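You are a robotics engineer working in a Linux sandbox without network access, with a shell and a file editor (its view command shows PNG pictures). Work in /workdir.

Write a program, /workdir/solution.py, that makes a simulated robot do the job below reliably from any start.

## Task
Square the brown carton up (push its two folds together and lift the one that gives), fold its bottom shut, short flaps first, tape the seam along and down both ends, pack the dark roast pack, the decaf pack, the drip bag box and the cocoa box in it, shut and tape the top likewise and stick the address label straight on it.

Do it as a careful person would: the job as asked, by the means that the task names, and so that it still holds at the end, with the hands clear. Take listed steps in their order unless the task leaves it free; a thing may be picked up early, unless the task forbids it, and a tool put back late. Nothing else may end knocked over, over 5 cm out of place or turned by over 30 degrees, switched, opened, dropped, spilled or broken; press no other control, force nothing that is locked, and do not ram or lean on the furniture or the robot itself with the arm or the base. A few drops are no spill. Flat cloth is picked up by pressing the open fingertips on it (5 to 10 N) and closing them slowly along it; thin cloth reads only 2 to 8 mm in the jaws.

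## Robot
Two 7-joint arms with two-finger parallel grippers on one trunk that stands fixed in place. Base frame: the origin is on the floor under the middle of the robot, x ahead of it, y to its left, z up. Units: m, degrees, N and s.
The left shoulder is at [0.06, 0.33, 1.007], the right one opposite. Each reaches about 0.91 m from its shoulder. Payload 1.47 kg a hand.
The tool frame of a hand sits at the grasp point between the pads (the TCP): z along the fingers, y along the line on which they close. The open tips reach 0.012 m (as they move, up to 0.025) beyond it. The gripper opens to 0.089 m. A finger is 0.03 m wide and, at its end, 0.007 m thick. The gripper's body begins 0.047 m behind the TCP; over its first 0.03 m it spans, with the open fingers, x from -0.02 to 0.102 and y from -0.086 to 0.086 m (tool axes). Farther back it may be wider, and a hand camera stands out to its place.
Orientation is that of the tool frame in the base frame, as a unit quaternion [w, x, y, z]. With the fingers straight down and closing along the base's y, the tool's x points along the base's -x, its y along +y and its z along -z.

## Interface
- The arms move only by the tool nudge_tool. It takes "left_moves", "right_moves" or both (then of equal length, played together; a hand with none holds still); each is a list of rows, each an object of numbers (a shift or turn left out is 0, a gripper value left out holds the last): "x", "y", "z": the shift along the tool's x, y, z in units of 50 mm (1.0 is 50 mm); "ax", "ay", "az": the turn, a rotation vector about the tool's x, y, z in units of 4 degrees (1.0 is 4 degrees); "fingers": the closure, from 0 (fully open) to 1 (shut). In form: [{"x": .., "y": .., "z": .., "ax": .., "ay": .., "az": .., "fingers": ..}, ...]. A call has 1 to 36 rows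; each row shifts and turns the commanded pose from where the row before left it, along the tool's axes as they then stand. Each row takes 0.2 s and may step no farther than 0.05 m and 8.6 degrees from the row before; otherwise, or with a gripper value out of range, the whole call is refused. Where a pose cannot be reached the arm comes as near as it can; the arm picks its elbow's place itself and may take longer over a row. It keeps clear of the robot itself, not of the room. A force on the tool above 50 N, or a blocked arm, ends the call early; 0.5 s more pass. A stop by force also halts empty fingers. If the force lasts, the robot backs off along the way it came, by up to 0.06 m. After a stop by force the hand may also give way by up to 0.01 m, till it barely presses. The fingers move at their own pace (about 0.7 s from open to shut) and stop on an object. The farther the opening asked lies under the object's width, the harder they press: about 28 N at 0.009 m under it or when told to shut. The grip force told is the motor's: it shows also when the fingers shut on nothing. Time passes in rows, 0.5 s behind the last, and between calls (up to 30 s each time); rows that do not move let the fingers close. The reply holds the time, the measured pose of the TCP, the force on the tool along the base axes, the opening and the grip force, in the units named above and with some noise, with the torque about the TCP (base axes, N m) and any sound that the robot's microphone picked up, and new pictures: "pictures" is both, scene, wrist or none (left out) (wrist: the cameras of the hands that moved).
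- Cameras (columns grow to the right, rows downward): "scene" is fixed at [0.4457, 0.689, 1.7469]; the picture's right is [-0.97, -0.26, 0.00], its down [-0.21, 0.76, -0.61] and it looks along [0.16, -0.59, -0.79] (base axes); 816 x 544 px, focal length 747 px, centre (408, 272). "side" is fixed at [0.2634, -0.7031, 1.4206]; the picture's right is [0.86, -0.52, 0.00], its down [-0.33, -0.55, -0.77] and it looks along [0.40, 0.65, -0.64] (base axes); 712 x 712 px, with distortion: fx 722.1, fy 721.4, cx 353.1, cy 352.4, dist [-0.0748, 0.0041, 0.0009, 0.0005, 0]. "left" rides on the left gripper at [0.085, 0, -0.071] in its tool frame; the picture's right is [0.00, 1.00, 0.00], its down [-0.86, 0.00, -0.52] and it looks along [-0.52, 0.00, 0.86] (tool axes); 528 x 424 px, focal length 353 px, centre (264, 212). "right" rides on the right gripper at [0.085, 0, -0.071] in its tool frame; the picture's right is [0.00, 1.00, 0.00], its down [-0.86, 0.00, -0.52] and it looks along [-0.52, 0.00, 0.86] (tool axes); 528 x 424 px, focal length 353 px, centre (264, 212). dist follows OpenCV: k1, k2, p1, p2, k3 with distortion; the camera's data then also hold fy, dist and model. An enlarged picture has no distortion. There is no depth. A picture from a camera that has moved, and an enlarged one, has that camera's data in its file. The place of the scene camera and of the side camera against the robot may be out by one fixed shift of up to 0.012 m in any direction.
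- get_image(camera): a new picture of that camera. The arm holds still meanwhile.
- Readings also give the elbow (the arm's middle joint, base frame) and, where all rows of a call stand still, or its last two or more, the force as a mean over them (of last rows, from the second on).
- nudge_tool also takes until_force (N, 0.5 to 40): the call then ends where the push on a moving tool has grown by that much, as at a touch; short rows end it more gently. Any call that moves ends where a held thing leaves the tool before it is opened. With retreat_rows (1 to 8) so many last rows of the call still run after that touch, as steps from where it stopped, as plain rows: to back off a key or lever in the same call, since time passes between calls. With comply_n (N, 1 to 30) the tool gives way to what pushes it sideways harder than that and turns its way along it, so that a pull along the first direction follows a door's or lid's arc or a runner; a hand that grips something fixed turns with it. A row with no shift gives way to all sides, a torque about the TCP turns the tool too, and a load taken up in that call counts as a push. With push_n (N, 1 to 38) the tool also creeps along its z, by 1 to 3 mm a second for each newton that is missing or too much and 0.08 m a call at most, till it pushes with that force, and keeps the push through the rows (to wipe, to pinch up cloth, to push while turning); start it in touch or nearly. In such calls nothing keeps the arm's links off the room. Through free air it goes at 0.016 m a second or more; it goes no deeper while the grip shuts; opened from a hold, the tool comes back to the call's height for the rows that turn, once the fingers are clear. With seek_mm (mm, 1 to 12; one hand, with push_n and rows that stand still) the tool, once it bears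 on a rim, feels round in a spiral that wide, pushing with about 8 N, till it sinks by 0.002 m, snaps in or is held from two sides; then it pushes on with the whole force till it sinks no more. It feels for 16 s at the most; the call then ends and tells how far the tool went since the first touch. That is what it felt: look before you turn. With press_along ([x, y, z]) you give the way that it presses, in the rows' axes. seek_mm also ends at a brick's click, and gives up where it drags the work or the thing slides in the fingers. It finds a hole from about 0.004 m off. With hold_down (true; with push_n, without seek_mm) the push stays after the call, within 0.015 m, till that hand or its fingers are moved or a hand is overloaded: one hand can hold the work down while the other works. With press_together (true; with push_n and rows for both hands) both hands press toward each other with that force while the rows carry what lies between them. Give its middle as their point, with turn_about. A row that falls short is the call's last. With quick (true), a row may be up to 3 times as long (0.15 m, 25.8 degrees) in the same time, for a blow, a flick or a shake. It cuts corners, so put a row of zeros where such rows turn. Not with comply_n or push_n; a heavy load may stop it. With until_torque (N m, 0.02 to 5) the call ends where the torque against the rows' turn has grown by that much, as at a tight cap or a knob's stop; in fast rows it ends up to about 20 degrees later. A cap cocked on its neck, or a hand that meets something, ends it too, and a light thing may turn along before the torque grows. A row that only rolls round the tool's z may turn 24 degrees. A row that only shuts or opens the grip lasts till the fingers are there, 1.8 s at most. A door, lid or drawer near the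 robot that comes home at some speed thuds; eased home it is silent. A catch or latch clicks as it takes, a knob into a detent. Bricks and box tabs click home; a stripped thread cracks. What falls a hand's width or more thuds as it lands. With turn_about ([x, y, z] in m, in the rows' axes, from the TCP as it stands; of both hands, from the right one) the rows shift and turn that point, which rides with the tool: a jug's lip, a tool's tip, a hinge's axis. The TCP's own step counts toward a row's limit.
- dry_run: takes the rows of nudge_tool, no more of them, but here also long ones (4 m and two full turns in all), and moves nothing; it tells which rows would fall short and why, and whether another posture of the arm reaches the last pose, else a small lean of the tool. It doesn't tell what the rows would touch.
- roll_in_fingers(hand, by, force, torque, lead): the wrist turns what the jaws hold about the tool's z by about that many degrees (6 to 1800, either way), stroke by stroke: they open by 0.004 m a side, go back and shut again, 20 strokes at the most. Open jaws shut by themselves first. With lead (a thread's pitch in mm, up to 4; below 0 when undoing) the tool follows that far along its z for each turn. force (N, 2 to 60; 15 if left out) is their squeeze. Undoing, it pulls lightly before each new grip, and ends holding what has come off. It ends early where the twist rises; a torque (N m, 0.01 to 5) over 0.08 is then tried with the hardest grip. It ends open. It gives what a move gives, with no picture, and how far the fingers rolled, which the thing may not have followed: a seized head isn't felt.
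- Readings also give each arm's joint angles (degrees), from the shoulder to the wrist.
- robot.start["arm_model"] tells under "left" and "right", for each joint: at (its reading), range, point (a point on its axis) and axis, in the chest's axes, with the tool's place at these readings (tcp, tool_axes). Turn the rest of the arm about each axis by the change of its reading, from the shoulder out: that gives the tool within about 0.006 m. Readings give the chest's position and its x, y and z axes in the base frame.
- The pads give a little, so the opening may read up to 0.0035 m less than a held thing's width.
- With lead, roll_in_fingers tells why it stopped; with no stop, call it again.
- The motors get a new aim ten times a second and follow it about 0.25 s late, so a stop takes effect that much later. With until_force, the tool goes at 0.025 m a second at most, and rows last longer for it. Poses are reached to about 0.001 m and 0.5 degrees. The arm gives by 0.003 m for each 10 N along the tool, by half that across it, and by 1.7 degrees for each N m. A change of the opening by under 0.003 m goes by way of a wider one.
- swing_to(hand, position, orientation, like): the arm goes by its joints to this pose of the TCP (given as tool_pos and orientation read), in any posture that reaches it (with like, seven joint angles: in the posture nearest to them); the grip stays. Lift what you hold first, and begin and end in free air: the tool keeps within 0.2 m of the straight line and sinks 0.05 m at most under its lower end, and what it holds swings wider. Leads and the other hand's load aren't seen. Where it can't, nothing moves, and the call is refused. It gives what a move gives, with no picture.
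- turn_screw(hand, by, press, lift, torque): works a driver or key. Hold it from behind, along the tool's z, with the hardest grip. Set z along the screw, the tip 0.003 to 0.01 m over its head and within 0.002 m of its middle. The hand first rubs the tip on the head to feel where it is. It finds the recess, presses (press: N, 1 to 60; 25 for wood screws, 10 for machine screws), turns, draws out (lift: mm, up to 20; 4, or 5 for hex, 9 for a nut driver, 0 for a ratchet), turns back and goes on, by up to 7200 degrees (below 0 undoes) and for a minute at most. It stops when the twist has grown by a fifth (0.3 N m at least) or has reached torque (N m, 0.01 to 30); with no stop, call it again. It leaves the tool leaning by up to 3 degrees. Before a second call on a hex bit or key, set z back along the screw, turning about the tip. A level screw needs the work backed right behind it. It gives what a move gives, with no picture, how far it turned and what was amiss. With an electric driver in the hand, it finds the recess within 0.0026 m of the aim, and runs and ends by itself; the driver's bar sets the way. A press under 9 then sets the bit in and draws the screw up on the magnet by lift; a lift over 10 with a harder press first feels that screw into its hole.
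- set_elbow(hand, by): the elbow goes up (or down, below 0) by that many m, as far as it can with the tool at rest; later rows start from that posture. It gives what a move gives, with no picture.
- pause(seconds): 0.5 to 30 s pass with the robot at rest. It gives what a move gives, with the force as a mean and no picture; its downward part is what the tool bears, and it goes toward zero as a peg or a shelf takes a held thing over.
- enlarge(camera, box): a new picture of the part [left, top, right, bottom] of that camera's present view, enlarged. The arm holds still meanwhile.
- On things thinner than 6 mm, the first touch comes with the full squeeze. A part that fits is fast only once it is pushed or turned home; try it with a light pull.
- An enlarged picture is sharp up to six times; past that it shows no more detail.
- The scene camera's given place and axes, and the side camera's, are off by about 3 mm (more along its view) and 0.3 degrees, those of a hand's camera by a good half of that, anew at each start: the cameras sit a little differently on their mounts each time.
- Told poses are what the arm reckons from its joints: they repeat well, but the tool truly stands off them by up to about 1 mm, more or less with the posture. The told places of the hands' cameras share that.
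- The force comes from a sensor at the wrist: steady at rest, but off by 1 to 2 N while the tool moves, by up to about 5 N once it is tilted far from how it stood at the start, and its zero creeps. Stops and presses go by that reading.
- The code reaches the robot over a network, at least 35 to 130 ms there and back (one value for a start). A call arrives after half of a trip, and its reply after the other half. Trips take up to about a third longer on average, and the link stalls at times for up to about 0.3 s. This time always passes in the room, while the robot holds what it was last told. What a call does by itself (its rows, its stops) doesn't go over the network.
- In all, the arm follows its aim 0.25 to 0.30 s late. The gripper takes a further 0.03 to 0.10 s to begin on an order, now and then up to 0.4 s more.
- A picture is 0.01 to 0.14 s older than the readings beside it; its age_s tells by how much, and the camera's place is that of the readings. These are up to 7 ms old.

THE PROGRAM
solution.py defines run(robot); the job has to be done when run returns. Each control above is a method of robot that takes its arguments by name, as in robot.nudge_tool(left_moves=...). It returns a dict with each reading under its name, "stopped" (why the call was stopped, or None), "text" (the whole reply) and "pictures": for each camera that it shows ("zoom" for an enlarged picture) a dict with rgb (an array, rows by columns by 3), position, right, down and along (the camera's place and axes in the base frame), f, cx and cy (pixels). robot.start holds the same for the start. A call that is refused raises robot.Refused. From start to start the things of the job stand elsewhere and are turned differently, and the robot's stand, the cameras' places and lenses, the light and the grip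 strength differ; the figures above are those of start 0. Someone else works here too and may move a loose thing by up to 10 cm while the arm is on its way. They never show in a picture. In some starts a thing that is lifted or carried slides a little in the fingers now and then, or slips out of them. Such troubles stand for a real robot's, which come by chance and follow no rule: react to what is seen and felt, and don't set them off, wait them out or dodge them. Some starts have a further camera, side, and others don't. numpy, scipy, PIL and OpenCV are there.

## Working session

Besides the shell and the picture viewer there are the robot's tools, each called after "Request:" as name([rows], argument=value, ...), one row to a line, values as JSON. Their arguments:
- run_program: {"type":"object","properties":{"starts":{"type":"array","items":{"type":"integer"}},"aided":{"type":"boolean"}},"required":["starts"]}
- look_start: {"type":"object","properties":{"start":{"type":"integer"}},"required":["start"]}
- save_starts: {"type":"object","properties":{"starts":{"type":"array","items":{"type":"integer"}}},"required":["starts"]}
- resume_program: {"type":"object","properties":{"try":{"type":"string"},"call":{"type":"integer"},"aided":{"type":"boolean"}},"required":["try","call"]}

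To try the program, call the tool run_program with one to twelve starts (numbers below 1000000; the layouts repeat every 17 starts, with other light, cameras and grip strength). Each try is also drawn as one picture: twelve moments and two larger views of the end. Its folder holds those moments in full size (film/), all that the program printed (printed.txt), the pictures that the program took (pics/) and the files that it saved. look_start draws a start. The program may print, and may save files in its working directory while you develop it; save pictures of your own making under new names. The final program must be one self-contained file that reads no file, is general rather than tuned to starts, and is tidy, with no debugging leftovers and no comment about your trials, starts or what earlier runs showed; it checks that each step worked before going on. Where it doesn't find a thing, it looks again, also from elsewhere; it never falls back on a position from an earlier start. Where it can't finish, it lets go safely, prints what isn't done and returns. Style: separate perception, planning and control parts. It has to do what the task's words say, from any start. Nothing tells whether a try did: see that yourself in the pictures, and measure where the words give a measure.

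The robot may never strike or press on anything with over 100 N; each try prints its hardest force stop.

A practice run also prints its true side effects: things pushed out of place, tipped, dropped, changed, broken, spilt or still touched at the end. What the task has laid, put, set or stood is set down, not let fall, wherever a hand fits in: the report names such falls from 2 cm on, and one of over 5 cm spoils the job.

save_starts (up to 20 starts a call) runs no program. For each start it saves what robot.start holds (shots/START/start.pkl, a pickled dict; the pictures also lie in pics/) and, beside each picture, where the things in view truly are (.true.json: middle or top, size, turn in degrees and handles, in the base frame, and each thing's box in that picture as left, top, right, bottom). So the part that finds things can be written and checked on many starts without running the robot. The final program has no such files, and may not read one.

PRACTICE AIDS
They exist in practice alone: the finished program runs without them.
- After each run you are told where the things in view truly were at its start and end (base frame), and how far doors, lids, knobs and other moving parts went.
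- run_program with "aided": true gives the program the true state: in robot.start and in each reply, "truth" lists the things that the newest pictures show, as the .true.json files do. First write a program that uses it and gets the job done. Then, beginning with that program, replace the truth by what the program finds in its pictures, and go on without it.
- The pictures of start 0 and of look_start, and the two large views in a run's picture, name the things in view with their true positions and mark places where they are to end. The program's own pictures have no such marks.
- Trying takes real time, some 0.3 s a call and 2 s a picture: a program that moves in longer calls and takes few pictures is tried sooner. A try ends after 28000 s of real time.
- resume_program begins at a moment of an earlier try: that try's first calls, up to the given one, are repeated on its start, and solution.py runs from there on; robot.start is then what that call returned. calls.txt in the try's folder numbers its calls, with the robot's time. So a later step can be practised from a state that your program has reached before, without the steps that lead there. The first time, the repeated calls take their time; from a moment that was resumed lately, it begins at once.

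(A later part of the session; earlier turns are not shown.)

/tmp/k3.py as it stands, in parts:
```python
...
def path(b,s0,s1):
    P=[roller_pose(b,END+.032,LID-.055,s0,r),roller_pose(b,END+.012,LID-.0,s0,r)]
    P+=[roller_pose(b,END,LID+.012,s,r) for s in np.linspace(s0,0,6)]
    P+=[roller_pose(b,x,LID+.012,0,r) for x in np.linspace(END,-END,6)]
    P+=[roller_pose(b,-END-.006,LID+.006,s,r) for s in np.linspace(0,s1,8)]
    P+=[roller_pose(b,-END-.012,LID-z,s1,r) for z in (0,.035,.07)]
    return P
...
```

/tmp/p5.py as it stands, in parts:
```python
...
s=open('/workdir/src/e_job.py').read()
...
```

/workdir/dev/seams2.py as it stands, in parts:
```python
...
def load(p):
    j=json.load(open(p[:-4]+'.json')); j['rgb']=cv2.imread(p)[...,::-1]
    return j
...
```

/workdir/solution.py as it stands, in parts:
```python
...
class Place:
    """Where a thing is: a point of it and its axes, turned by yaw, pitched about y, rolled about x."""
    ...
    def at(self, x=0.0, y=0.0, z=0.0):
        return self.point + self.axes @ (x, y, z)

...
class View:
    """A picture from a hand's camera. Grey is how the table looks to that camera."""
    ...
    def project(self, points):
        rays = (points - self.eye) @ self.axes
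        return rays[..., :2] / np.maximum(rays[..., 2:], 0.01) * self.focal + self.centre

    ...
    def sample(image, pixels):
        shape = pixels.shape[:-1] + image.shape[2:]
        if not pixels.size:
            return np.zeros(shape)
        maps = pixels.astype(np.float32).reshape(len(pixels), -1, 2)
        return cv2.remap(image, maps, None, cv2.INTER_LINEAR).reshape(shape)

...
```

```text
truly, at the start (base frame, m): brown carton middle [0.68, -0.065, 0.742], turned -90.0 degrees; dark roast pack middle [0.547, 0.092, 0.762], turned 17.0 degrees; brown carton inside top [0.63, -0.065, 0.838], turned -90.0 degrees; decaf pack middle [0.585, -0.432, 0.762], turned -2.0 degrees; drip bag box middle [0.715, 0.112, 0.76], turned -3.0 degrees; cocoa box middle [0.71, -0.432, 0.761], turned 2.0 degrees; address label middle [0.678, 0.235, 0.815], turned -90.0 degrees; brown carton back bottom flap middle [0.576, -0.255, 0.752], turned to 0.0 degrees (shut 90.0, open 0.0); brown carton right bottom flap middle [0.58, -0.27, 0.745], turned to -0.0 degrees (shut 90.0, open 0.0); brown carton front bottom flap middle [0.576, -0.065, 0.742], turned to 0.0 degrees (shut 90.0, open 0.0); brown carton left bottom flap middle [0.58, -0.05, 0.749], turned to 0.0 degrees (shut 90.0, open 0.0); brown carton back wall middle [0.68, -0.255, 0.752], turned to 178.0 degrees (shut 90.0, open 0.0); brown carton right wall middle [0.68, -0.27, 0.745], turned to 2.0 degrees (shut 90.0, open 0.0); brown carton left wall middle [0.68, -0.05, 0.749], turned to 2.0 degrees (shut 90.0, open 0.0); label feeder middle [0.706, 0.235, 0.777], turned -90.0 degrees
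truly, at the end (base frame, m): brown carton middle [0.671, 0.005, 0.797], turned -42.0 degrees; dark roast pack middle [0.565, -0.032, 0.769], turned -41.0 degrees; brown carton inside top [0.607, -0.068, 0.748], turned -42.0 degrees; decaf pack middle [0.652, -0.107, 0.769], turned 139.0 degrees; drip bag box middle [0.572, -0.036, 0.811], turned -41.0 degrees; cocoa box middle [0.642, -0.099, 0.812], turned 139.0 degrees; address label middle [0.637, -0.035, 0.855], turned -132.0 degrees; brown carton back top flap middle [0.579, -0.108, 0.853], turned to 90.0 degrees (shut 90.0, open 0.0); brown carton back wall middle [0.547, -0.144, 0.797], turned to 91.5 degrees (shut 90.0, open 0.0); brown carton right top flap middle [0.656, -0.113, 0.849], turned to 89.8 degrees (shut 90.0, open 0.0); brown carton left top flap middle [0.562, -0.026, 0.849], turned to 89.8 degrees (shut 90.0, open 0.0); brown carton front top flap middle [0.639, -0.031, 0.853], turned to 90.1 degrees (shut 90.0, open 0.0); brown carton right wall middle [0.693, -0.144, 0.797], turned to 88.5 degrees (shut 90.0, open 0.0); label feeder middle [0.706, 0.235, 0.777], turned -90.0 degrees; brown carton back bottom flap middle [0.579, -0.108, 0.742], turned to 90.0 degrees (shut 90.0, open 0.0); brown carton left wall middle [0.525, 0.005, 0.797], turned to 88.5 degrees (shut 90.0, open 0.0)
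truly, parts that move: brown carton back bottom flap turns from 90 (shut) to 0 (open) degrees: 0 at the start, 0 to 90.3 on the way, 90 at the end; brown carton right bottom flap turns from 90 (shut) to 0 (open) degrees: -0 at the start, -0 to 96.7 on the way, 89.8 at the end; brown carton front bottom flap turns from 90 (shut) to 0 (open) degrees: 0 at the start, 0 to 90.2 on the way, 90 at the end; brown carton left bottom flap turns from 90 (shut) to 0 (open) degrees: 0 at the start, -0.4 to 97.2 on the way, 89.8 at the end; brown carton back wall turns from 90 (shut) to 0 (open) degrees: 178 at the start, 47.4 to 178 on the way, 91.5 at the end; brown carton right wall turns from 90 (shut) to 0 (open) degrees: 2 at the start, 2 to 132.6 on the way, 88.5 at the end; brown carton left wall turns from 90 (shut) to 0 (open) degrees: 2 at the start, 2 to 132.6 on the way, 88.5 at the end; brown carton left top flap turns from 90 (shut) to 0 (open) degrees: 0 at the start, 0 to 96.4 on the way, 89.8 at the end
The carton is packed, taped and labelled.

start 177: the program ran to its end; ended at 907 s after 462 calls; force stops 0; side effects: none; picture: runs/079_start177/film.png
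truly, at the start (base frame, m): brown carton middle [0.655, 0.1, 0.742], turned -90.0 degrees; dark roast pack middle [0.588, 0.28, 0.762], turned -95.0 degrees; brown carton inside top [0.605, 0.099, 0.838], turned -90.0 degrees; decaf pack middle [0.587, -0.27, 0.762], turned -26.0 degrees; drip bag box middle [0.876, 0.254, 0.76], turned -134.0 degrees; cocoa box middle [0.754, -0.317, 0.761], turned -1.0 degrees; address label middle [0.636, 0.43, 0.815], turned -94.0 degrees; label feeder middle [0.664, 0.429, 0.777], turned -94.0 degrees; brown carton left bottom flap middle [0.555, 0.114, 0.749], turned to 0.0 degrees (shut 90.0, open 0.0); brown carton left wall middle [0.654, 0.115, 0.749], turned to 2.0 degrees (shut 90.0, open 0.0); brown carton front bottom flap middle [0.551, 0.099, 0.742], turned to 0.0 degrees (shut 90.0, open 0.0); brown carton back bottom flap middle [0.551, -0.091, 0.752], turned to 0.0 degrees (shut 90.0, open 0.0); brown carton right bottom flap middle [0.555, -0.106, 0.745], turned to -0.0 degrees (shut 90.0, open 0.0); brown carton left top flap middle [0.754, 0.115, 0.749], turned to 0.0 degrees (shut 90.0, open 0.0); brown carton front top flap middle [0.758, 0.1, 0.742], turned to 0.0 degrees (shut 90.0, open 0.0); brown carton back wall middle [0.655, -0.09, 0.752], turned to 178.0 degrees (shut 90.0, open 0.0)
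truly, at the end (base frame, m): brown carton middle [0.678, 0.034, 0.797], turned -41.0 degrees; dark roast pack middle [0.574, -0.002, 0.769], turned -40.0 degrees; brown carton inside top [0.614, -0.038, 0.748], turned -41.0 degrees; decaf pack middle [0.663, -0.076, 0.769], turned 139.0 degrees; drip bag box middle [0.58, -0.007, 0.811], turned -41.0 degrees; cocoa box middle [0.653, -0.069, 0.812], turned 139.0 degrees; address label middle [0.647, -0.004, 0.855], turned -131.0 degrees; brown carton back top flap middle [0.586, -0.078, 0.853], turned to 89.9 degrees (shut 90.0, open 0.0); brown carton back wall middle [0.554, -0.114, 0.797], turned to 91.5 degrees (shut 90.0, open 0.0); brown carton right top flap middle [0.663, -0.083, 0.849], turned to 89.8 degrees (shut 90.0, open 0.0); brown carton left top flap middle [0.569, 0.003, 0.849], turned to 89.8 degrees (shut 90.0, open 0.0); label feeder middle [0.664, 0.429, 0.777], turned -94.0 degrees; brown carton left wall middle [0.532, 0.034, 0.797], turned to 88.5 degrees (shut 90.0, open 0.0); brown carton right wall middle [0.7, -0.114, 0.797], turned to 88.5 degrees (shut 90.0, open 0.0); brown carton front top flap middle [0.646, -0.002, 0.853], turned to 90.1 degrees (shut 90.0, open 0.0); brown carton back bottom flap middle [0.586, -0.078, 0.742], turned to 90.0 degrees (shut 90.0, open 0.0)
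truly, parts that move: brown carton left bottom flap turns from 90 (shut) to 0 (open) degrees: 0 at the start, -0.2 to 97 on the way, 89.8 at the end; brown carton left wall turns from 90 (shut) to 0 (open) degrees: 2 at the start, 2 to 133.7 on the way, 88.5 at the end; brown carton front bottom flap turns from 90 (shut) to 0 (open) degrees: 0 at the start, 0 to 90.2 on the way, 90 at the end; brown carton back bottom flap turns from 90 (shut) to 0 (open) degrees: 0 at the start, 0 to 90.3 on the way, 90 at the end; brown carton right bottom flap turns from 90 (shut) to 0 (open) degrees: -0 at the start, -0 to 96.4 on the way, 89.8 at the end; brown carton left top flap turns from 90 (shut) to 0 (open) degrees: 0 at the start, 0 to 96.1 on the way, 89.8 at the end; brown carton front top flap turns from 90 (shut) to 0 (open) degrees: 0 at the start, -0.1 to 90.3 on the way, 90.1 at the end; brown carton back wall turns from 90 (shut) to 0 (open) degrees: 178 at the start, 46.3 to 178 on the way, 91.5 at the end
The carton is packed, taped and labelled.

start 178: the program ran to its end; ended at 870 s after 448 calls; force stops 0; side effects: none; picture: runs/079_start178/film.png
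truly, at the start (base frame, m): brown carton middle [0.658, 0.144, 0.742], turned -84.0 degrees; dark roast pack middle [0.593, 0.355, 0.762], turned -29.0 degrees; brown carton inside top [0.609, 0.139, 0.838], turned -84.0 degrees; decaf pack middle [0.58, -0.204, 0.762], turned 21.0 degrees; drip bag box middle [0.71, 0.32, 0.76], turned 3.0 degrees; cocoa box middle [0.715, -0.256, 0.761], turned 83.0 degrees; address label middle [0.728, 0.471, 0.815], turned -120.0 degrees; brown carton back bottom flap middle [0.575, -0.055, 0.752], turned to 0.0 degrees (shut 90.0, open 0.0); brown carton right bottom flap middle [0.58, -0.07, 0.745], turned to -0.0 degrees (shut 90.0, open 0.0); brown carton front bottom flap middle [0.555, 0.134, 0.742], turned to 0.0 degrees (shut 90.0, open 0.0); brown carton left bottom flap middle [0.557, 0.149, 0.749], turned to 0.0 degrees (shut 90.0, open 0.0); brown carton back wall middle [0.678, -0.044, 0.752], turned to 178.0 degrees (shut 90.0, open 0.0)
truly, at the end (base frame, m): brown carton middle [0.677, 0.037, 0.797], turned -41.0 degrees; dark roast pack middle [0.574, 0.0, 0.769], turned -41.0 degrees; brown carton inside top [0.612, -0.035, 0.748], turned -41.0 degrees; decaf pack middle [0.661, -0.074, 0.769], turned 139.0 degrees; drip bag box middle [0.58, -0.005, 0.811], turned -41.0 degrees; cocoa box middle [0.649, -0.065, 0.812], turned 139.0 degrees; address label middle [0.646, -0.001, 0.855], turned -130.0 degrees; brown carton back top flap middle [0.585, -0.075, 0.853], turned to 89.9 degrees (shut 90.0, open 0.0); brown carton back wall middle [0.553, -0.111, 0.797], turned to 91.8 degrees (shut 90.0, open 0.0); brown carton right top flap middle [0.661, -0.08, 0.849], turned to 89.8 degrees (shut 90.0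, open 0.0); brown carton left top flap middle [0.568, 0.006, 0.849], turned to 89.8 degrees (shut 90.0, open 0.0); brown carton left wall middle [0.531, 0.037, 0.797], turned to 88.2 degrees (shut 90.0, open 0.0); brown carton right wall middle [0.698, -0.111, 0.797], turned to 88.2 degrees (shut 90.0, open 0.0); brown carton front top flap middle [0.645, 0.001, 0.853], turned to 90.1 degrees (shut 90.0, open 0.0); brown carton back bottom flap middle [0.585, -0.075, 0.742], turned to 90.0 degrees (shut 90.0, open 0.0)
truly, parts that move: brown carton back bottom flap turns from 90 (shut) to 0 (open) degrees: 0 at the start, -1.5 to 90.3 on the way, 90 at the end; brown carton right bottom flap turns from 90 (shut) to 0 (open) degrees: -0 at the start, -0 to 96.8 on the way, 89.8 at the end; brown carton front bottom flap turns from 90 (shut) to 0 (open) degrees: 0 at the start, 0 to 90.2 on the way, 90 at the end; brown carton left bottom flap turns from 90 (shut) to 0 (open) degrees: 0 at the start, -0.2 to 97.1 on the way, 89.8 at the end; brown carton back wall turns from 90 (shut) to 0 (open) degrees: 178 at the start, 45.5 to 178 on the way, 91.8 at the end; brown carton back top flap turns from 90 (shut) to 0 (open) degrees: 0 at the start, -1.1 to 90.3 on the way, 89.9 at the end; brown carton right wall turns from 90 (shut) to 0 (open) degrees: 2 at the start, 2 to 95.1 on the way, 88.2 at the end; brown carton left wall turns from 90 (shut) to 0 (open) degrees: 2 at the start, 2 to 134.5 on the way, 88.2 at the end
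The carton is packed, taped and labelled.

start 179: the program ran to its end; ended at 908 s after 469 calls; force stops 0; side effects: none; picture: runs/079_start179/film.png
truly, at the start (base frame, m): brown carton middle [0.68, 0.035, 0.742], turned -90.0 degrees; dark roast pack middle [0.563, 0.354, 0.762], turned 164.0 degrees; brown carton inside top [0.63, 0.035, 0.838], turned -90.0 degrees; decaf pack middle [0.585, -0.332, 0.762], turned -2.0 degrees; drip bag box middle [0.644, 0.202, 0.76], turned -113.0 degrees; cocoa box middle [0.727, -0.314, 0.761], turned -87.0 degrees; address label middle [0.678, 0.335, 0.815], turned -90.0 degrees; brown carton back bottom flap middle [0.576, -0.155, 0.752], turned to 0.0 degrees (shut 90.0, open 0.0); brown carton left bottom flap middle [0.58, 0.05, 0.749], turned to 0.0 degrees (shut 90.0, open 0.0); brown carton right bottom flap middle [0.58, -0.17, 0.745], turned to -0.0 degrees (shut 90.0, open 0.0); brown carton front bottom flap middle [0.576, 0.035, 0.742], turned to 0.0 degrees (shut 90.0, open 0.0); label feeder middle [0.706, 0.335, 0.777], turned -90.0 degrees; brown carton left wall middle [0.68, 0.05, 0.749], turned to 2.0 degrees (shut 90.0, open 0.0)
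truly, at the end (base frame, m): brown carton middle [0.674, 0.038, 0.797], turned -42.0 degrees; dark roast pack middle [0.567, 0.003, 0.769], turned 138.0 degrees; brown carton inside top [0.61, -0.035, 0.748], turned -42.0 degrees; decaf pack middle [0.653, -0.075, 0.769], turned 139.0 degrees; drip bag box middle [0.575, -0.003, 0.811], turned 138.0 degrees; cocoa box middle [0.644, -0.066, 0.812], turned 138.0 degrees; address label middle [0.641, -0.002, 0.855], turned -132.0 degrees; brown carton back top flap middle [0.58, -0.074, 0.853], turned to 89.9 degrees (shut 90.0, open 0.0); brown carton back wall middle [0.548, -0.11, 0.797], turned to 91.2 degrees (shut 90.0, open 0.0); brown carton right top flap middle [0.658, -0.079, 0.849], turned to 89.8 degrees (shut 90.0, open 0.0); brown carton left top flap middle [0.564, 0.007, 0.849], turned to 89.8 degrees (shut 90.0, open 0.0); brown carton left wall middle [0.527, 0.038, 0.797], turned to 88.8 degrees (shut 90.0, open 0.0); label feeder middle [0.706, 0.335, 0.777], turned -90.0 degrees; brown carton right wall middle [0.695, -0.11, 0.797], turned to 88.8 degrees (shut 90.0, open 0.0); brown carton front top flap middle [0.642, 0.002, 0.853], turned to 90.1 degrees (shut 90.0, open 0.0); brown carton back bottom flap middle [0.58, -0.074, 0.742], turned to 90.0 degrees (shut 90.0, open 0.0)
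truly, parts that move: brown carton back bottom flap turns from 90 (shut) to 0 (open) degrees: 0 at the start, 0 to 90.2 on the way, 90 at the end; brown carton left bottom flap turns from 90 (shut) to 0 (open) degrees: 0 at the start, 0 to 96.9 on the way, 89.8 at the end; brown carton right bottom flap turns from 90 (shut) to 0 (open) degrees: -0 at the start, -0 to 97.1 on the way, 89.8 at the end; brown carton front bottom flap turns from 90 (shut) to 0 (open) degrees: 0 at the start, 0 to 90.3 on the way, 90 at the end; brown carton left wall turns from 90 (shut) to 0 (open) degrees: 2 at the start, 2 to 135 on the way, 88.8 at the end; brown carton left top flap turns from 90 (shut) to 0 (open) degrees: 0 at the start, 0 to 96 on the way, 89.8 at the end; brown carton front top flap turns from 90 (shut) to 0 (open) degrees: 0 at the start, -0.1 to 90.2 on the way, 90.1 at the end; brown carton back wall turns from 90 (shut) to 0 (open) degrees: 178 at the start, 45 to 178 on the way, 91.2 at the end
While packing the cocoa box: it has slipped out of the fingers.
The carton is packed, taped and labelled.

start 180: the program ran to its end; ended at 858 s after 459 calls; force stops 0; side effects: none; picture: runs/079_start180/film.png
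truly, at the start (base frame, m): brown carton middle [0.669, 0.025, 0.742], turned -88.0 degrees; dark roast pack middle [0.588, 0.24, 0.762], turned 144.0 degrees; brown carton inside top [0.619, 0.023, 0.838], turned -88.0 degrees; decaf pack middle [0.592, -0.316, 0.762], turned -1.0 degrees; drip bag box middle [0.713, 0.191, 0.76], turned -174.0 degrees; cocoa box middle [0.711, -0.321, 0.761], turned -16.0 degrees; address label middle [0.804, 0.328, 0.815], turned -75.0 degrees; brown carton back bottom flap middle [0.573, -0.169, 0.752], turned to 0.0 degrees (shut 90.0, open 0.0); brown carton left bottom flap middle [0.568, 0.036, 0.749], turned to 0.0 degrees (shut 90.0, open 0.0); brown carton front bottom flap middle [0.565, 0.021, 0.742], turned to 0.0 degrees (shut 90.0, open 0.0); brown carton back wall middle [0.677, -0.164, 0.752], turned to 178.0 degrees (shut 90.0, open 0.0); brown carton left wall middle [0.668, 0.04, 0.749], turned to 2.0 degrees (shut 90.0, open 0.0)
truly, at the end (base frame, m): brown carton middle [0.675, 0.038, 0.797], turned -42.0 degrees; dark roast pack middle [0.569, 0.001, 0.769], turned 138.0 degrees; brown carton inside top [0.61, -0.034, 0.748], turned -42.0 degrees; decaf pack middle [0.655, -0.073, 0.769], turned 139.0 degrees; drip bag box middle [0.574, -0.004, 0.811], turned 138.0 degrees; address label middle [0.638, -0.001, 0.855], turned -132.0 degrees; brown carton back top flap middle [0.582, -0.074, 0.853], turned to 90.0 degrees (shut 90.0, open 0.0); brown carton back wall middle [0.55, -0.11, 0.797], turned to 91.8 degrees (shut 90.0, open 0.0); brown carton right top flap middle [0.659, -0.079, 0.849], turned to 89.8 degrees (shut 90.0, open 0.0); brown carton left top flap middle [0.566, 0.007, 0.849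], turned to 89.8 degrees (shut 90.0, open 0.0); brown carton left wall middle [0.529, 0.038, 0.797], turned to 88.2 degrees (shut 90.0, open 0.0); brown carton right wall middle [0.696, -0.11, 0.797], turned to 88.2 degrees (shut 90.0, open 0.0); brown carton front top flap middle [0.643, 0.002, 0.853], turned to 90.1 degrees (shut 90.0, open 0.0); brown carton back bottom flap middle [0.582, -0.074, 0.742], turned to 90.0 degrees (shut 90.0, open 0.0)
truly, parts that move: brown carton back bottom flap turns from 90 (shut) to 0 (open) degrees: 0 at the start, -1.5 to 90.3 on the way, 90 at the end; brown carton left bottom flap turns from 90 (shut) to 0 (open) degrees: 0 at the start, -0.1 to 96.8 on the way, 89.8 at the end; brown carton front bottom flap turns from 90 (shut) to 0 (open) degrees: 0 at the start, 0 to 90.3 on the way, 90 at the end; brown carton back wall turns from 90 (shut) to 0 (open) degrees: 178 at the start, 45 to 178 on the way, 91.8 at the end; brown carton left wall turns from 90 (shut) to 0 (open) degrees: 2 at the start, 2 to 135 on the way, 88.2 at the end; brown carton left top flap turns from 90 (shut) to 0 (open) degrees: 0 at the start, 0 to 95.9 on the way, 89.8 at the end; brown carton front top flap turns from 90 (shut) to 0 (open) degrees: 0 at the start, 0 to 90.2 on the way, 90.1 at the end; brown carton back top flap turns from 90 (shut) to 0 (open) degrees: 0 at the start, -0.3 to 90.3 on the way, 90 at the end
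The carton is packed, taped and labelled.

start 181: the program ran to its end; ended at 908 s after 469 calls; force stops 0; side effects: none; picture: runs/079_start181/film.png
truly, at the start (base frame, m): brown carton middle [0.669, -0.001, 0.742], turned -90.0 degrees; dark roast pack middle [0.701, 0.166, 0.762], turned -173.0 degrees; brown carton inside top [0.619, -0.002, 0.838], turned -90.0 degrees; decaf pack middle [0.595, -0.346, 0.762], turned 3.0 degrees; drip bag box middle [0.559, 0.186, 0.76], turned 24.0 degrees; cocoa box middle [0.75, -0.384, 0.761], turned 13.0 degrees; address label middle [0.685, 0.292, 0.815], turned -70.0 degrees; brown carton back bottom flap middle [0.566, -0.192, 0.752], turned to 0.0 degrees (shut 90.0, open 0.0); brown carton right bottom flap middle [0.57, -0.207, 0.745], turned to -0.0 degrees (shut 90.0, open 0.0); brown carton front bottom flap middle [0.565, -0.002, 0.742], turned to 0.0 degrees (shut 90.0, open 0.0); brown carton left bottom flap middle [0.569, 0.013, 0.749], turned to 0.0 degrees (shut 90.0, open 0.0); brown carton back wall middle [0.67, -0.191, 0.752], turned to 178.0 degrees (shut 90.0, open 0.0); brown carton right wall middle [0.67, -0.207, 0.745], turned to 2.0 degrees (shut 90.0, open 0.0); brown carton left wall middle [0.669, 0.014, 0.749], turned to 2.0 degrees (shut 90.0, open 0.0); label feeder middle [0.711, 0.301, 0.777], turned -70.0 degrees; brown carton back top flap middle [0.774, -0.19, 0.752], turned to 0.0 degrees (shut 90.0, open 0.0)
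truly, at the end (base frame, m): brown carton middle [0.677, 0.035, 0.797], turned -41.0 degrees; dark roast pack middle [0.571, -0.001, 0.769], turned 138.0 degrees; brown carton inside top [0.613, -0.037, 0.748], turned -41.0 degrees; decaf pack middle [0.657, -0.078, 0.769], turned 139.0 degrees; drip bag box middle [0.576, -0.006, 0.811], turned -41.0 degrees; cocoa box middle [0.646, -0.068, 0.812], turned 138.0 degrees; address label middle [0.644, -0.004, 0.855], turned -131.0 degrees; brown carton back top flap middle [0.583, -0.077, 0.853], turned to 89.9 degrees (shut 90.0, open 0.0); brown carton back wall middle [0.552, -0.113, 0.797], turned to 91.2 degrees (shut 90.0, open 0.0); brown carton right top flap middle [0.661, -0.081, 0.849], turned to 89.8 degrees (shut 90.0, open 0.0); brown carton left top flap middle [0.567, 0.004, 0.849], turned to 89.8 degrees (shut 90.0, open 0.0); brown carton left wall middle [0.53, 0.035, 0.797], turned to 88.8 degrees (shut 90.0, open 0.0); label feeder middle [0.711, 0.301, 0.777], turned -70.0 degrees; brown carton right wall middle [0.698, -0.113, 0.797], turned to 88.8 degrees (shut 90.0, open 0.0); brown carton front top flap middle [0.645, -0.001, 0.853], turned to 90.1 degrees (shut 90.0, open 0.0); brown carton back bottom flap middle [0.583, -0.077, 0.742], turned to 90.0 degrees (shut 90.0, open 0.0)
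truly, parts that move: brown carton back bottom flap turns from 90 (shut) to 0 (open) degrees: 0 at the start, 0 to 90.3 on the way, 90 at the end; brown carton right bottom flap turns from 90 (shut) to 0 (open) degrees: -0 at the start, -0 to 97 on the way, 89.8 at the end; brown carton front bottom flap turns from 90 (shut) to 0 (open) degrees: 0 at the start, 0 to 90.2 on the way, 90 at the end; brown carton left bottom flap turns from 90 (shut) to 0 (open) degrees: 0 at the start, -0.2 to 96.6 on the way, 89.8 at the end; brown carton back wall turns from 90 (shut) to 0 (open) degrees: 178 at the start, 45 to 178 on the way, 91.2 at the end; brown carton right wall turns from 90 (shut) to 0 (open) degrees: 2 at the start, 2 to 135 on the way, 88.8 at the end; brown carton left wall turns from 90 (shut) to 0 (open) degrees: 2 at the start, 2 to 135 on the way, 88.8 at the end; brown carton back top flap turns from 90 (shut) to 0 (open) degrees: 0 at the start, -0.8 to 90.3 on the way, 89.9 at the end
The carton is packed, taped and labelled.
```

```bash
cd /workdir; python3 dev/seams.py; python3 dev/seams2.py 079_
python3 - <<'EOF'
import glob,json,cv2,numpy as np,pickle,sys
sys.path.insert(0,'/workdir')
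import solution as S
out=pickle.load(open('dev/seams.pkl','rb'))
packs,labels=[],[]
for d in sorted(glob.glob('runs/079_start*')):
    ps=sorted(glob.glob(d+'/pics/*.png'),key=lambda p:int(p.split('/')[-1].split('_')[0]))
    num=lambda p:int(p.split('/')[-1].split('_')[0])
    name,four,greys,pt,yaw=[v for k,v in out.items() if d in k][-1]
    def view(p):
        j=json.load(open(p[:-4]+'.json')); j['rgb']=cv2.imread(p)[...,::-1]
        return S.View(j,S.FULL_WIDTH,greys['left' if 'left' in p else 'right'])
    # last picture that looks down into the open carton
    best=None
    for p in ps:
        if num(p)<250 or not p.endswith(('left.png','right.png')): continue
        j=json.load(open(p[:-4]+'.json'))
        if np.linalg.norm(np.subtract(j['position'],pt)[:2])<0.16 and j['position'][2]<1.12 and j['along'][2]<-0.75: best=p
    im=cv2.resize(cv2.imread(best),(350,281),interpolation=cv2.INTER_AREA); cv2.putText(im,d[-3:]+' '+best.split('/')[-1][:-4],(5,18),0,0.55,(0,255,255),1); packs.append(im)
    last=[p for p in ps if p.endswith('left.png')][-1]; v=view(last); box=S.Place(pt,yaw)
    g=np.array([[box.at(x,y,S.LID) for x in np.arange(-0.14,0.14,0.0008)] for y in np.arange(0.12,-0.12,-0.0008)])
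    a=v.sample(v.rgb,v.project(g)); im=np.clip(a/np.median(a)*105,0,255).astype(np.uint8)[...,::-1].copy()
    cv2.putText(im,d[-3:],(5,18),0,0.55,(0,255,255),1); labels.append(im)
for n,ims in (('packs',packs),('labels',labels)):
    cv2.imwrite('v/%s.png'%n,np.vstack([np.hstack(ims[i:i+4]) for i in range(0,12,4)]))
EOF
```

```text
150
```

View /workdir/v/seams.png

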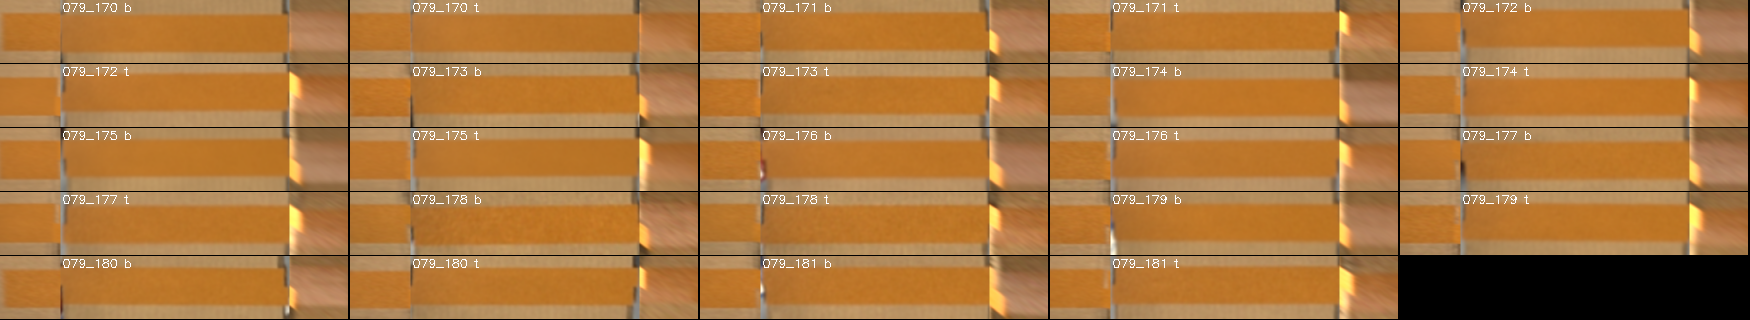

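View /workdir/v/packs.png

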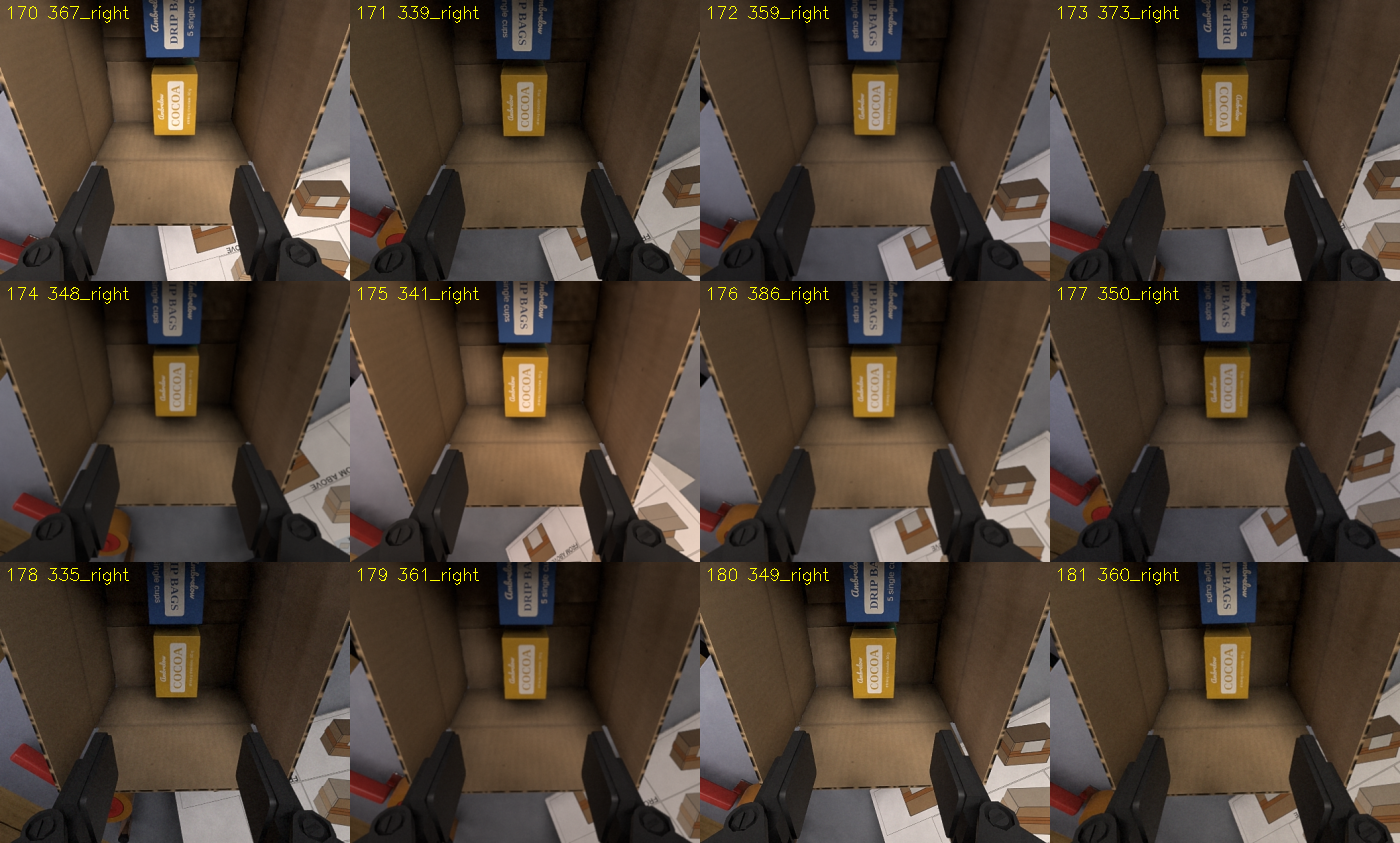

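View /workdir/v/labels.png

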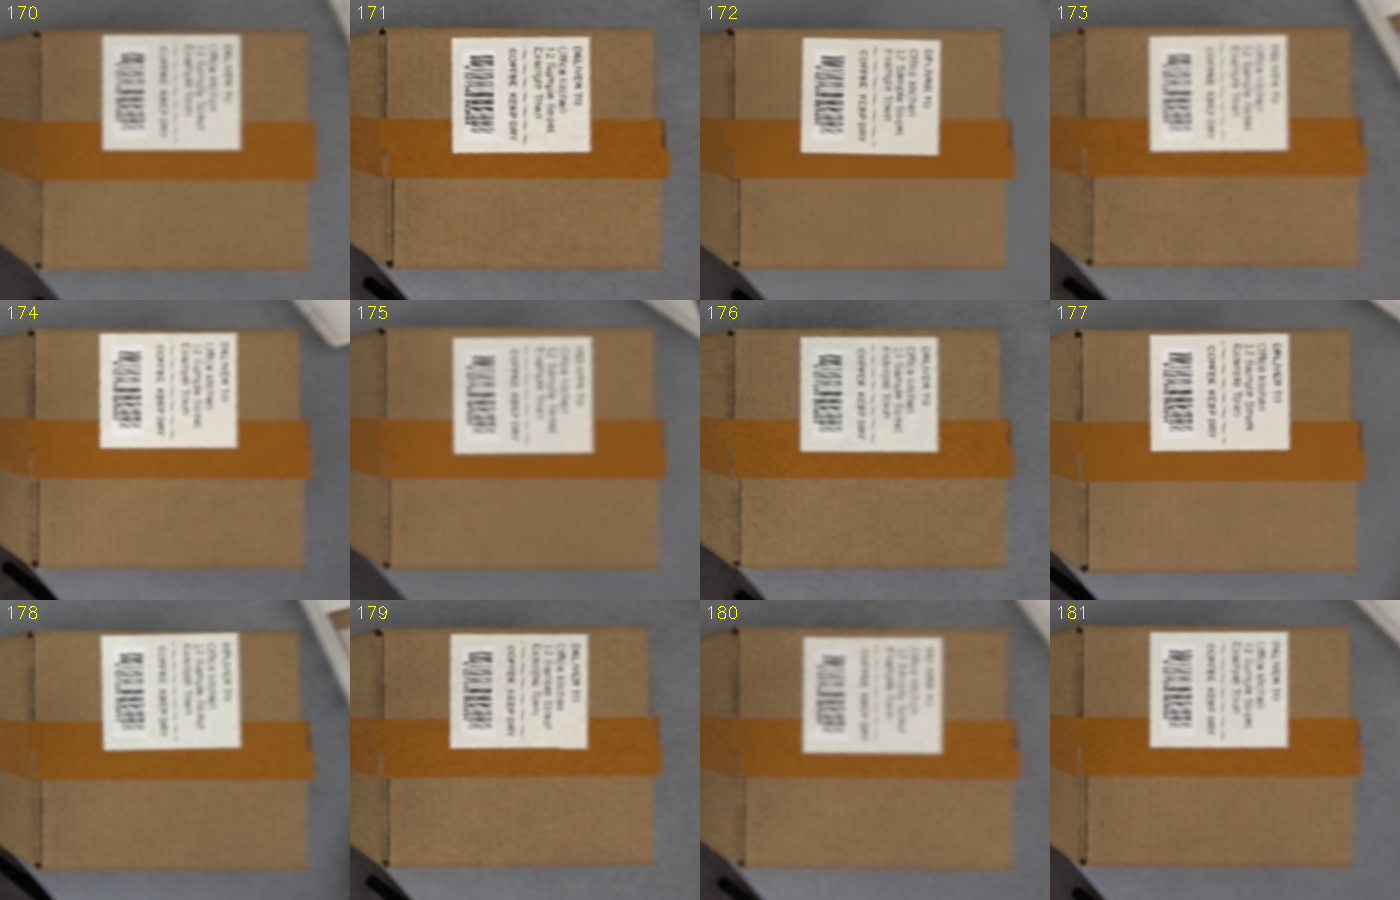

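```bash
cd /workdir; python3 - <<'EOF'
import glob,json,cv2,numpy as np
ims=[]
d='runs/079_start174'
for p in sorted(glob.glob(d+'/pics/*.png'),key=lambda p:int(p.split('/')[-1].split('_')[0])):
    if not p.endswith(('left.png','right.png')): continue
    j=json.load(open(p[:-4]+'.json'))
    if np.linalg.norm(np.subtract(j['position'],(0.611,-0.033,0))[:2])<0.16 and j['position'][2]<1.12 and j['along'][2]<-0.75:
        im=cv2.resize(cv2.imread(p),(300,241),interpolation=cv2.INTER_AREA); cv2.putText(im,'174 '+p.split('/')[-1][:-4],(5,18),0,0.55,(0,255,255),1); ims.append(im)
cv2.imwrite('v/m.png',np.hstack(ims[-4:]))
EOF
```

```text
(no output)
```

View /workdir/v/m.png

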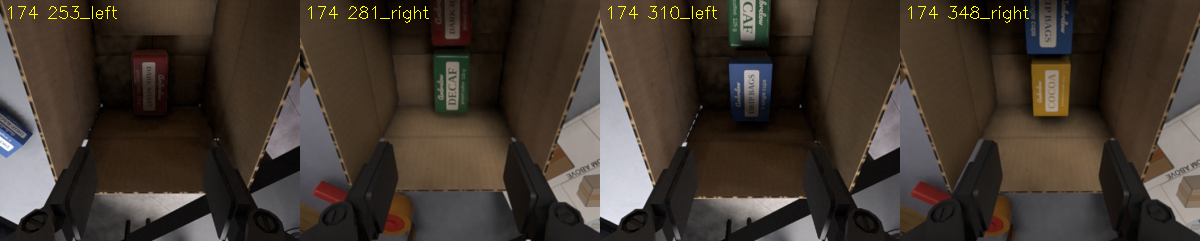

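View /workdir/runs/079_start173/film.png

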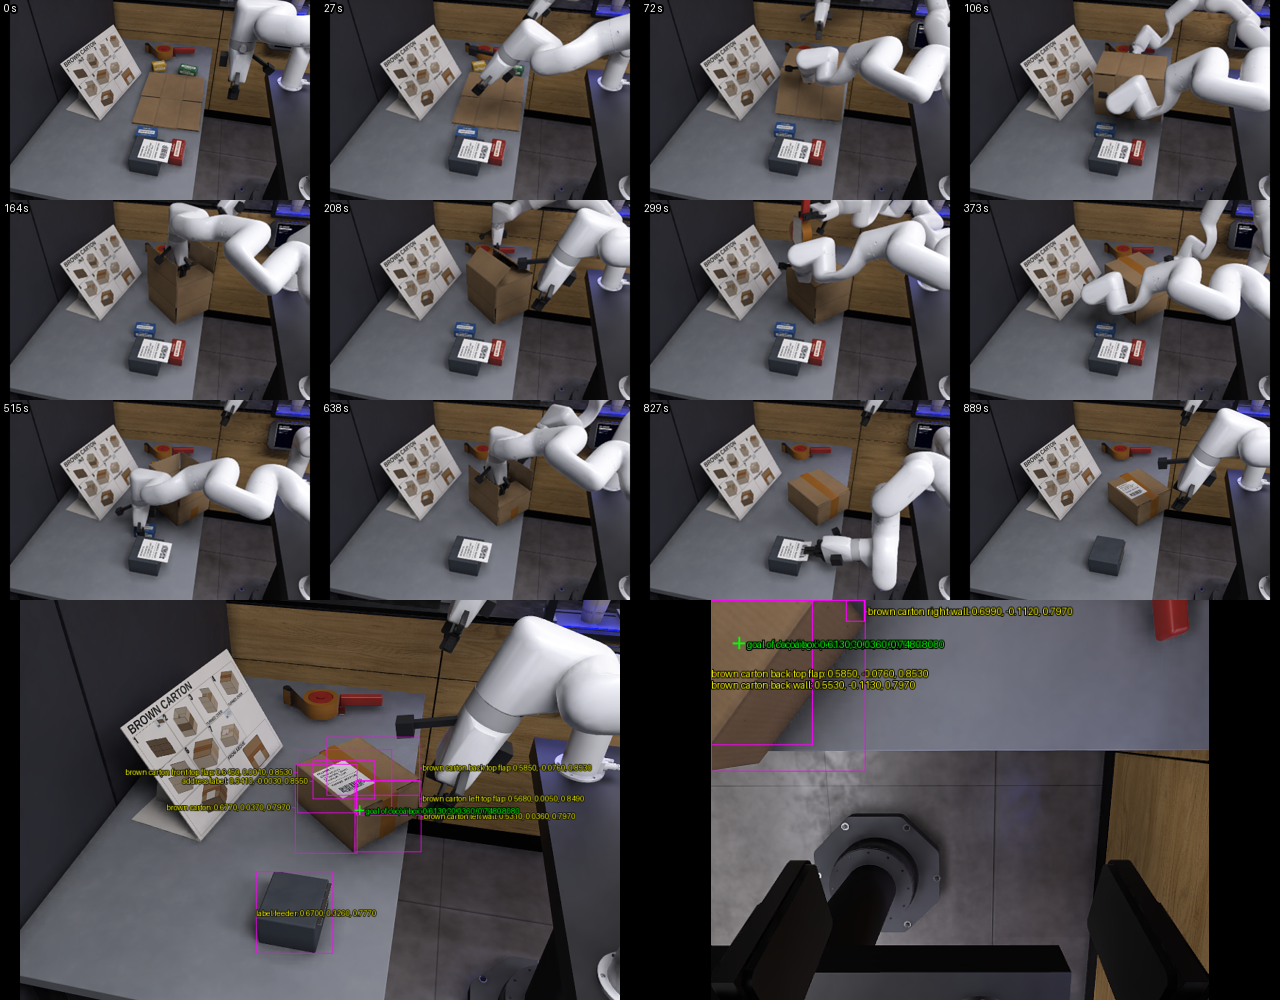

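```bash
cd /workdir; cmp solution.py src_079/solution_clean.py && echo same
```

```text
same
```

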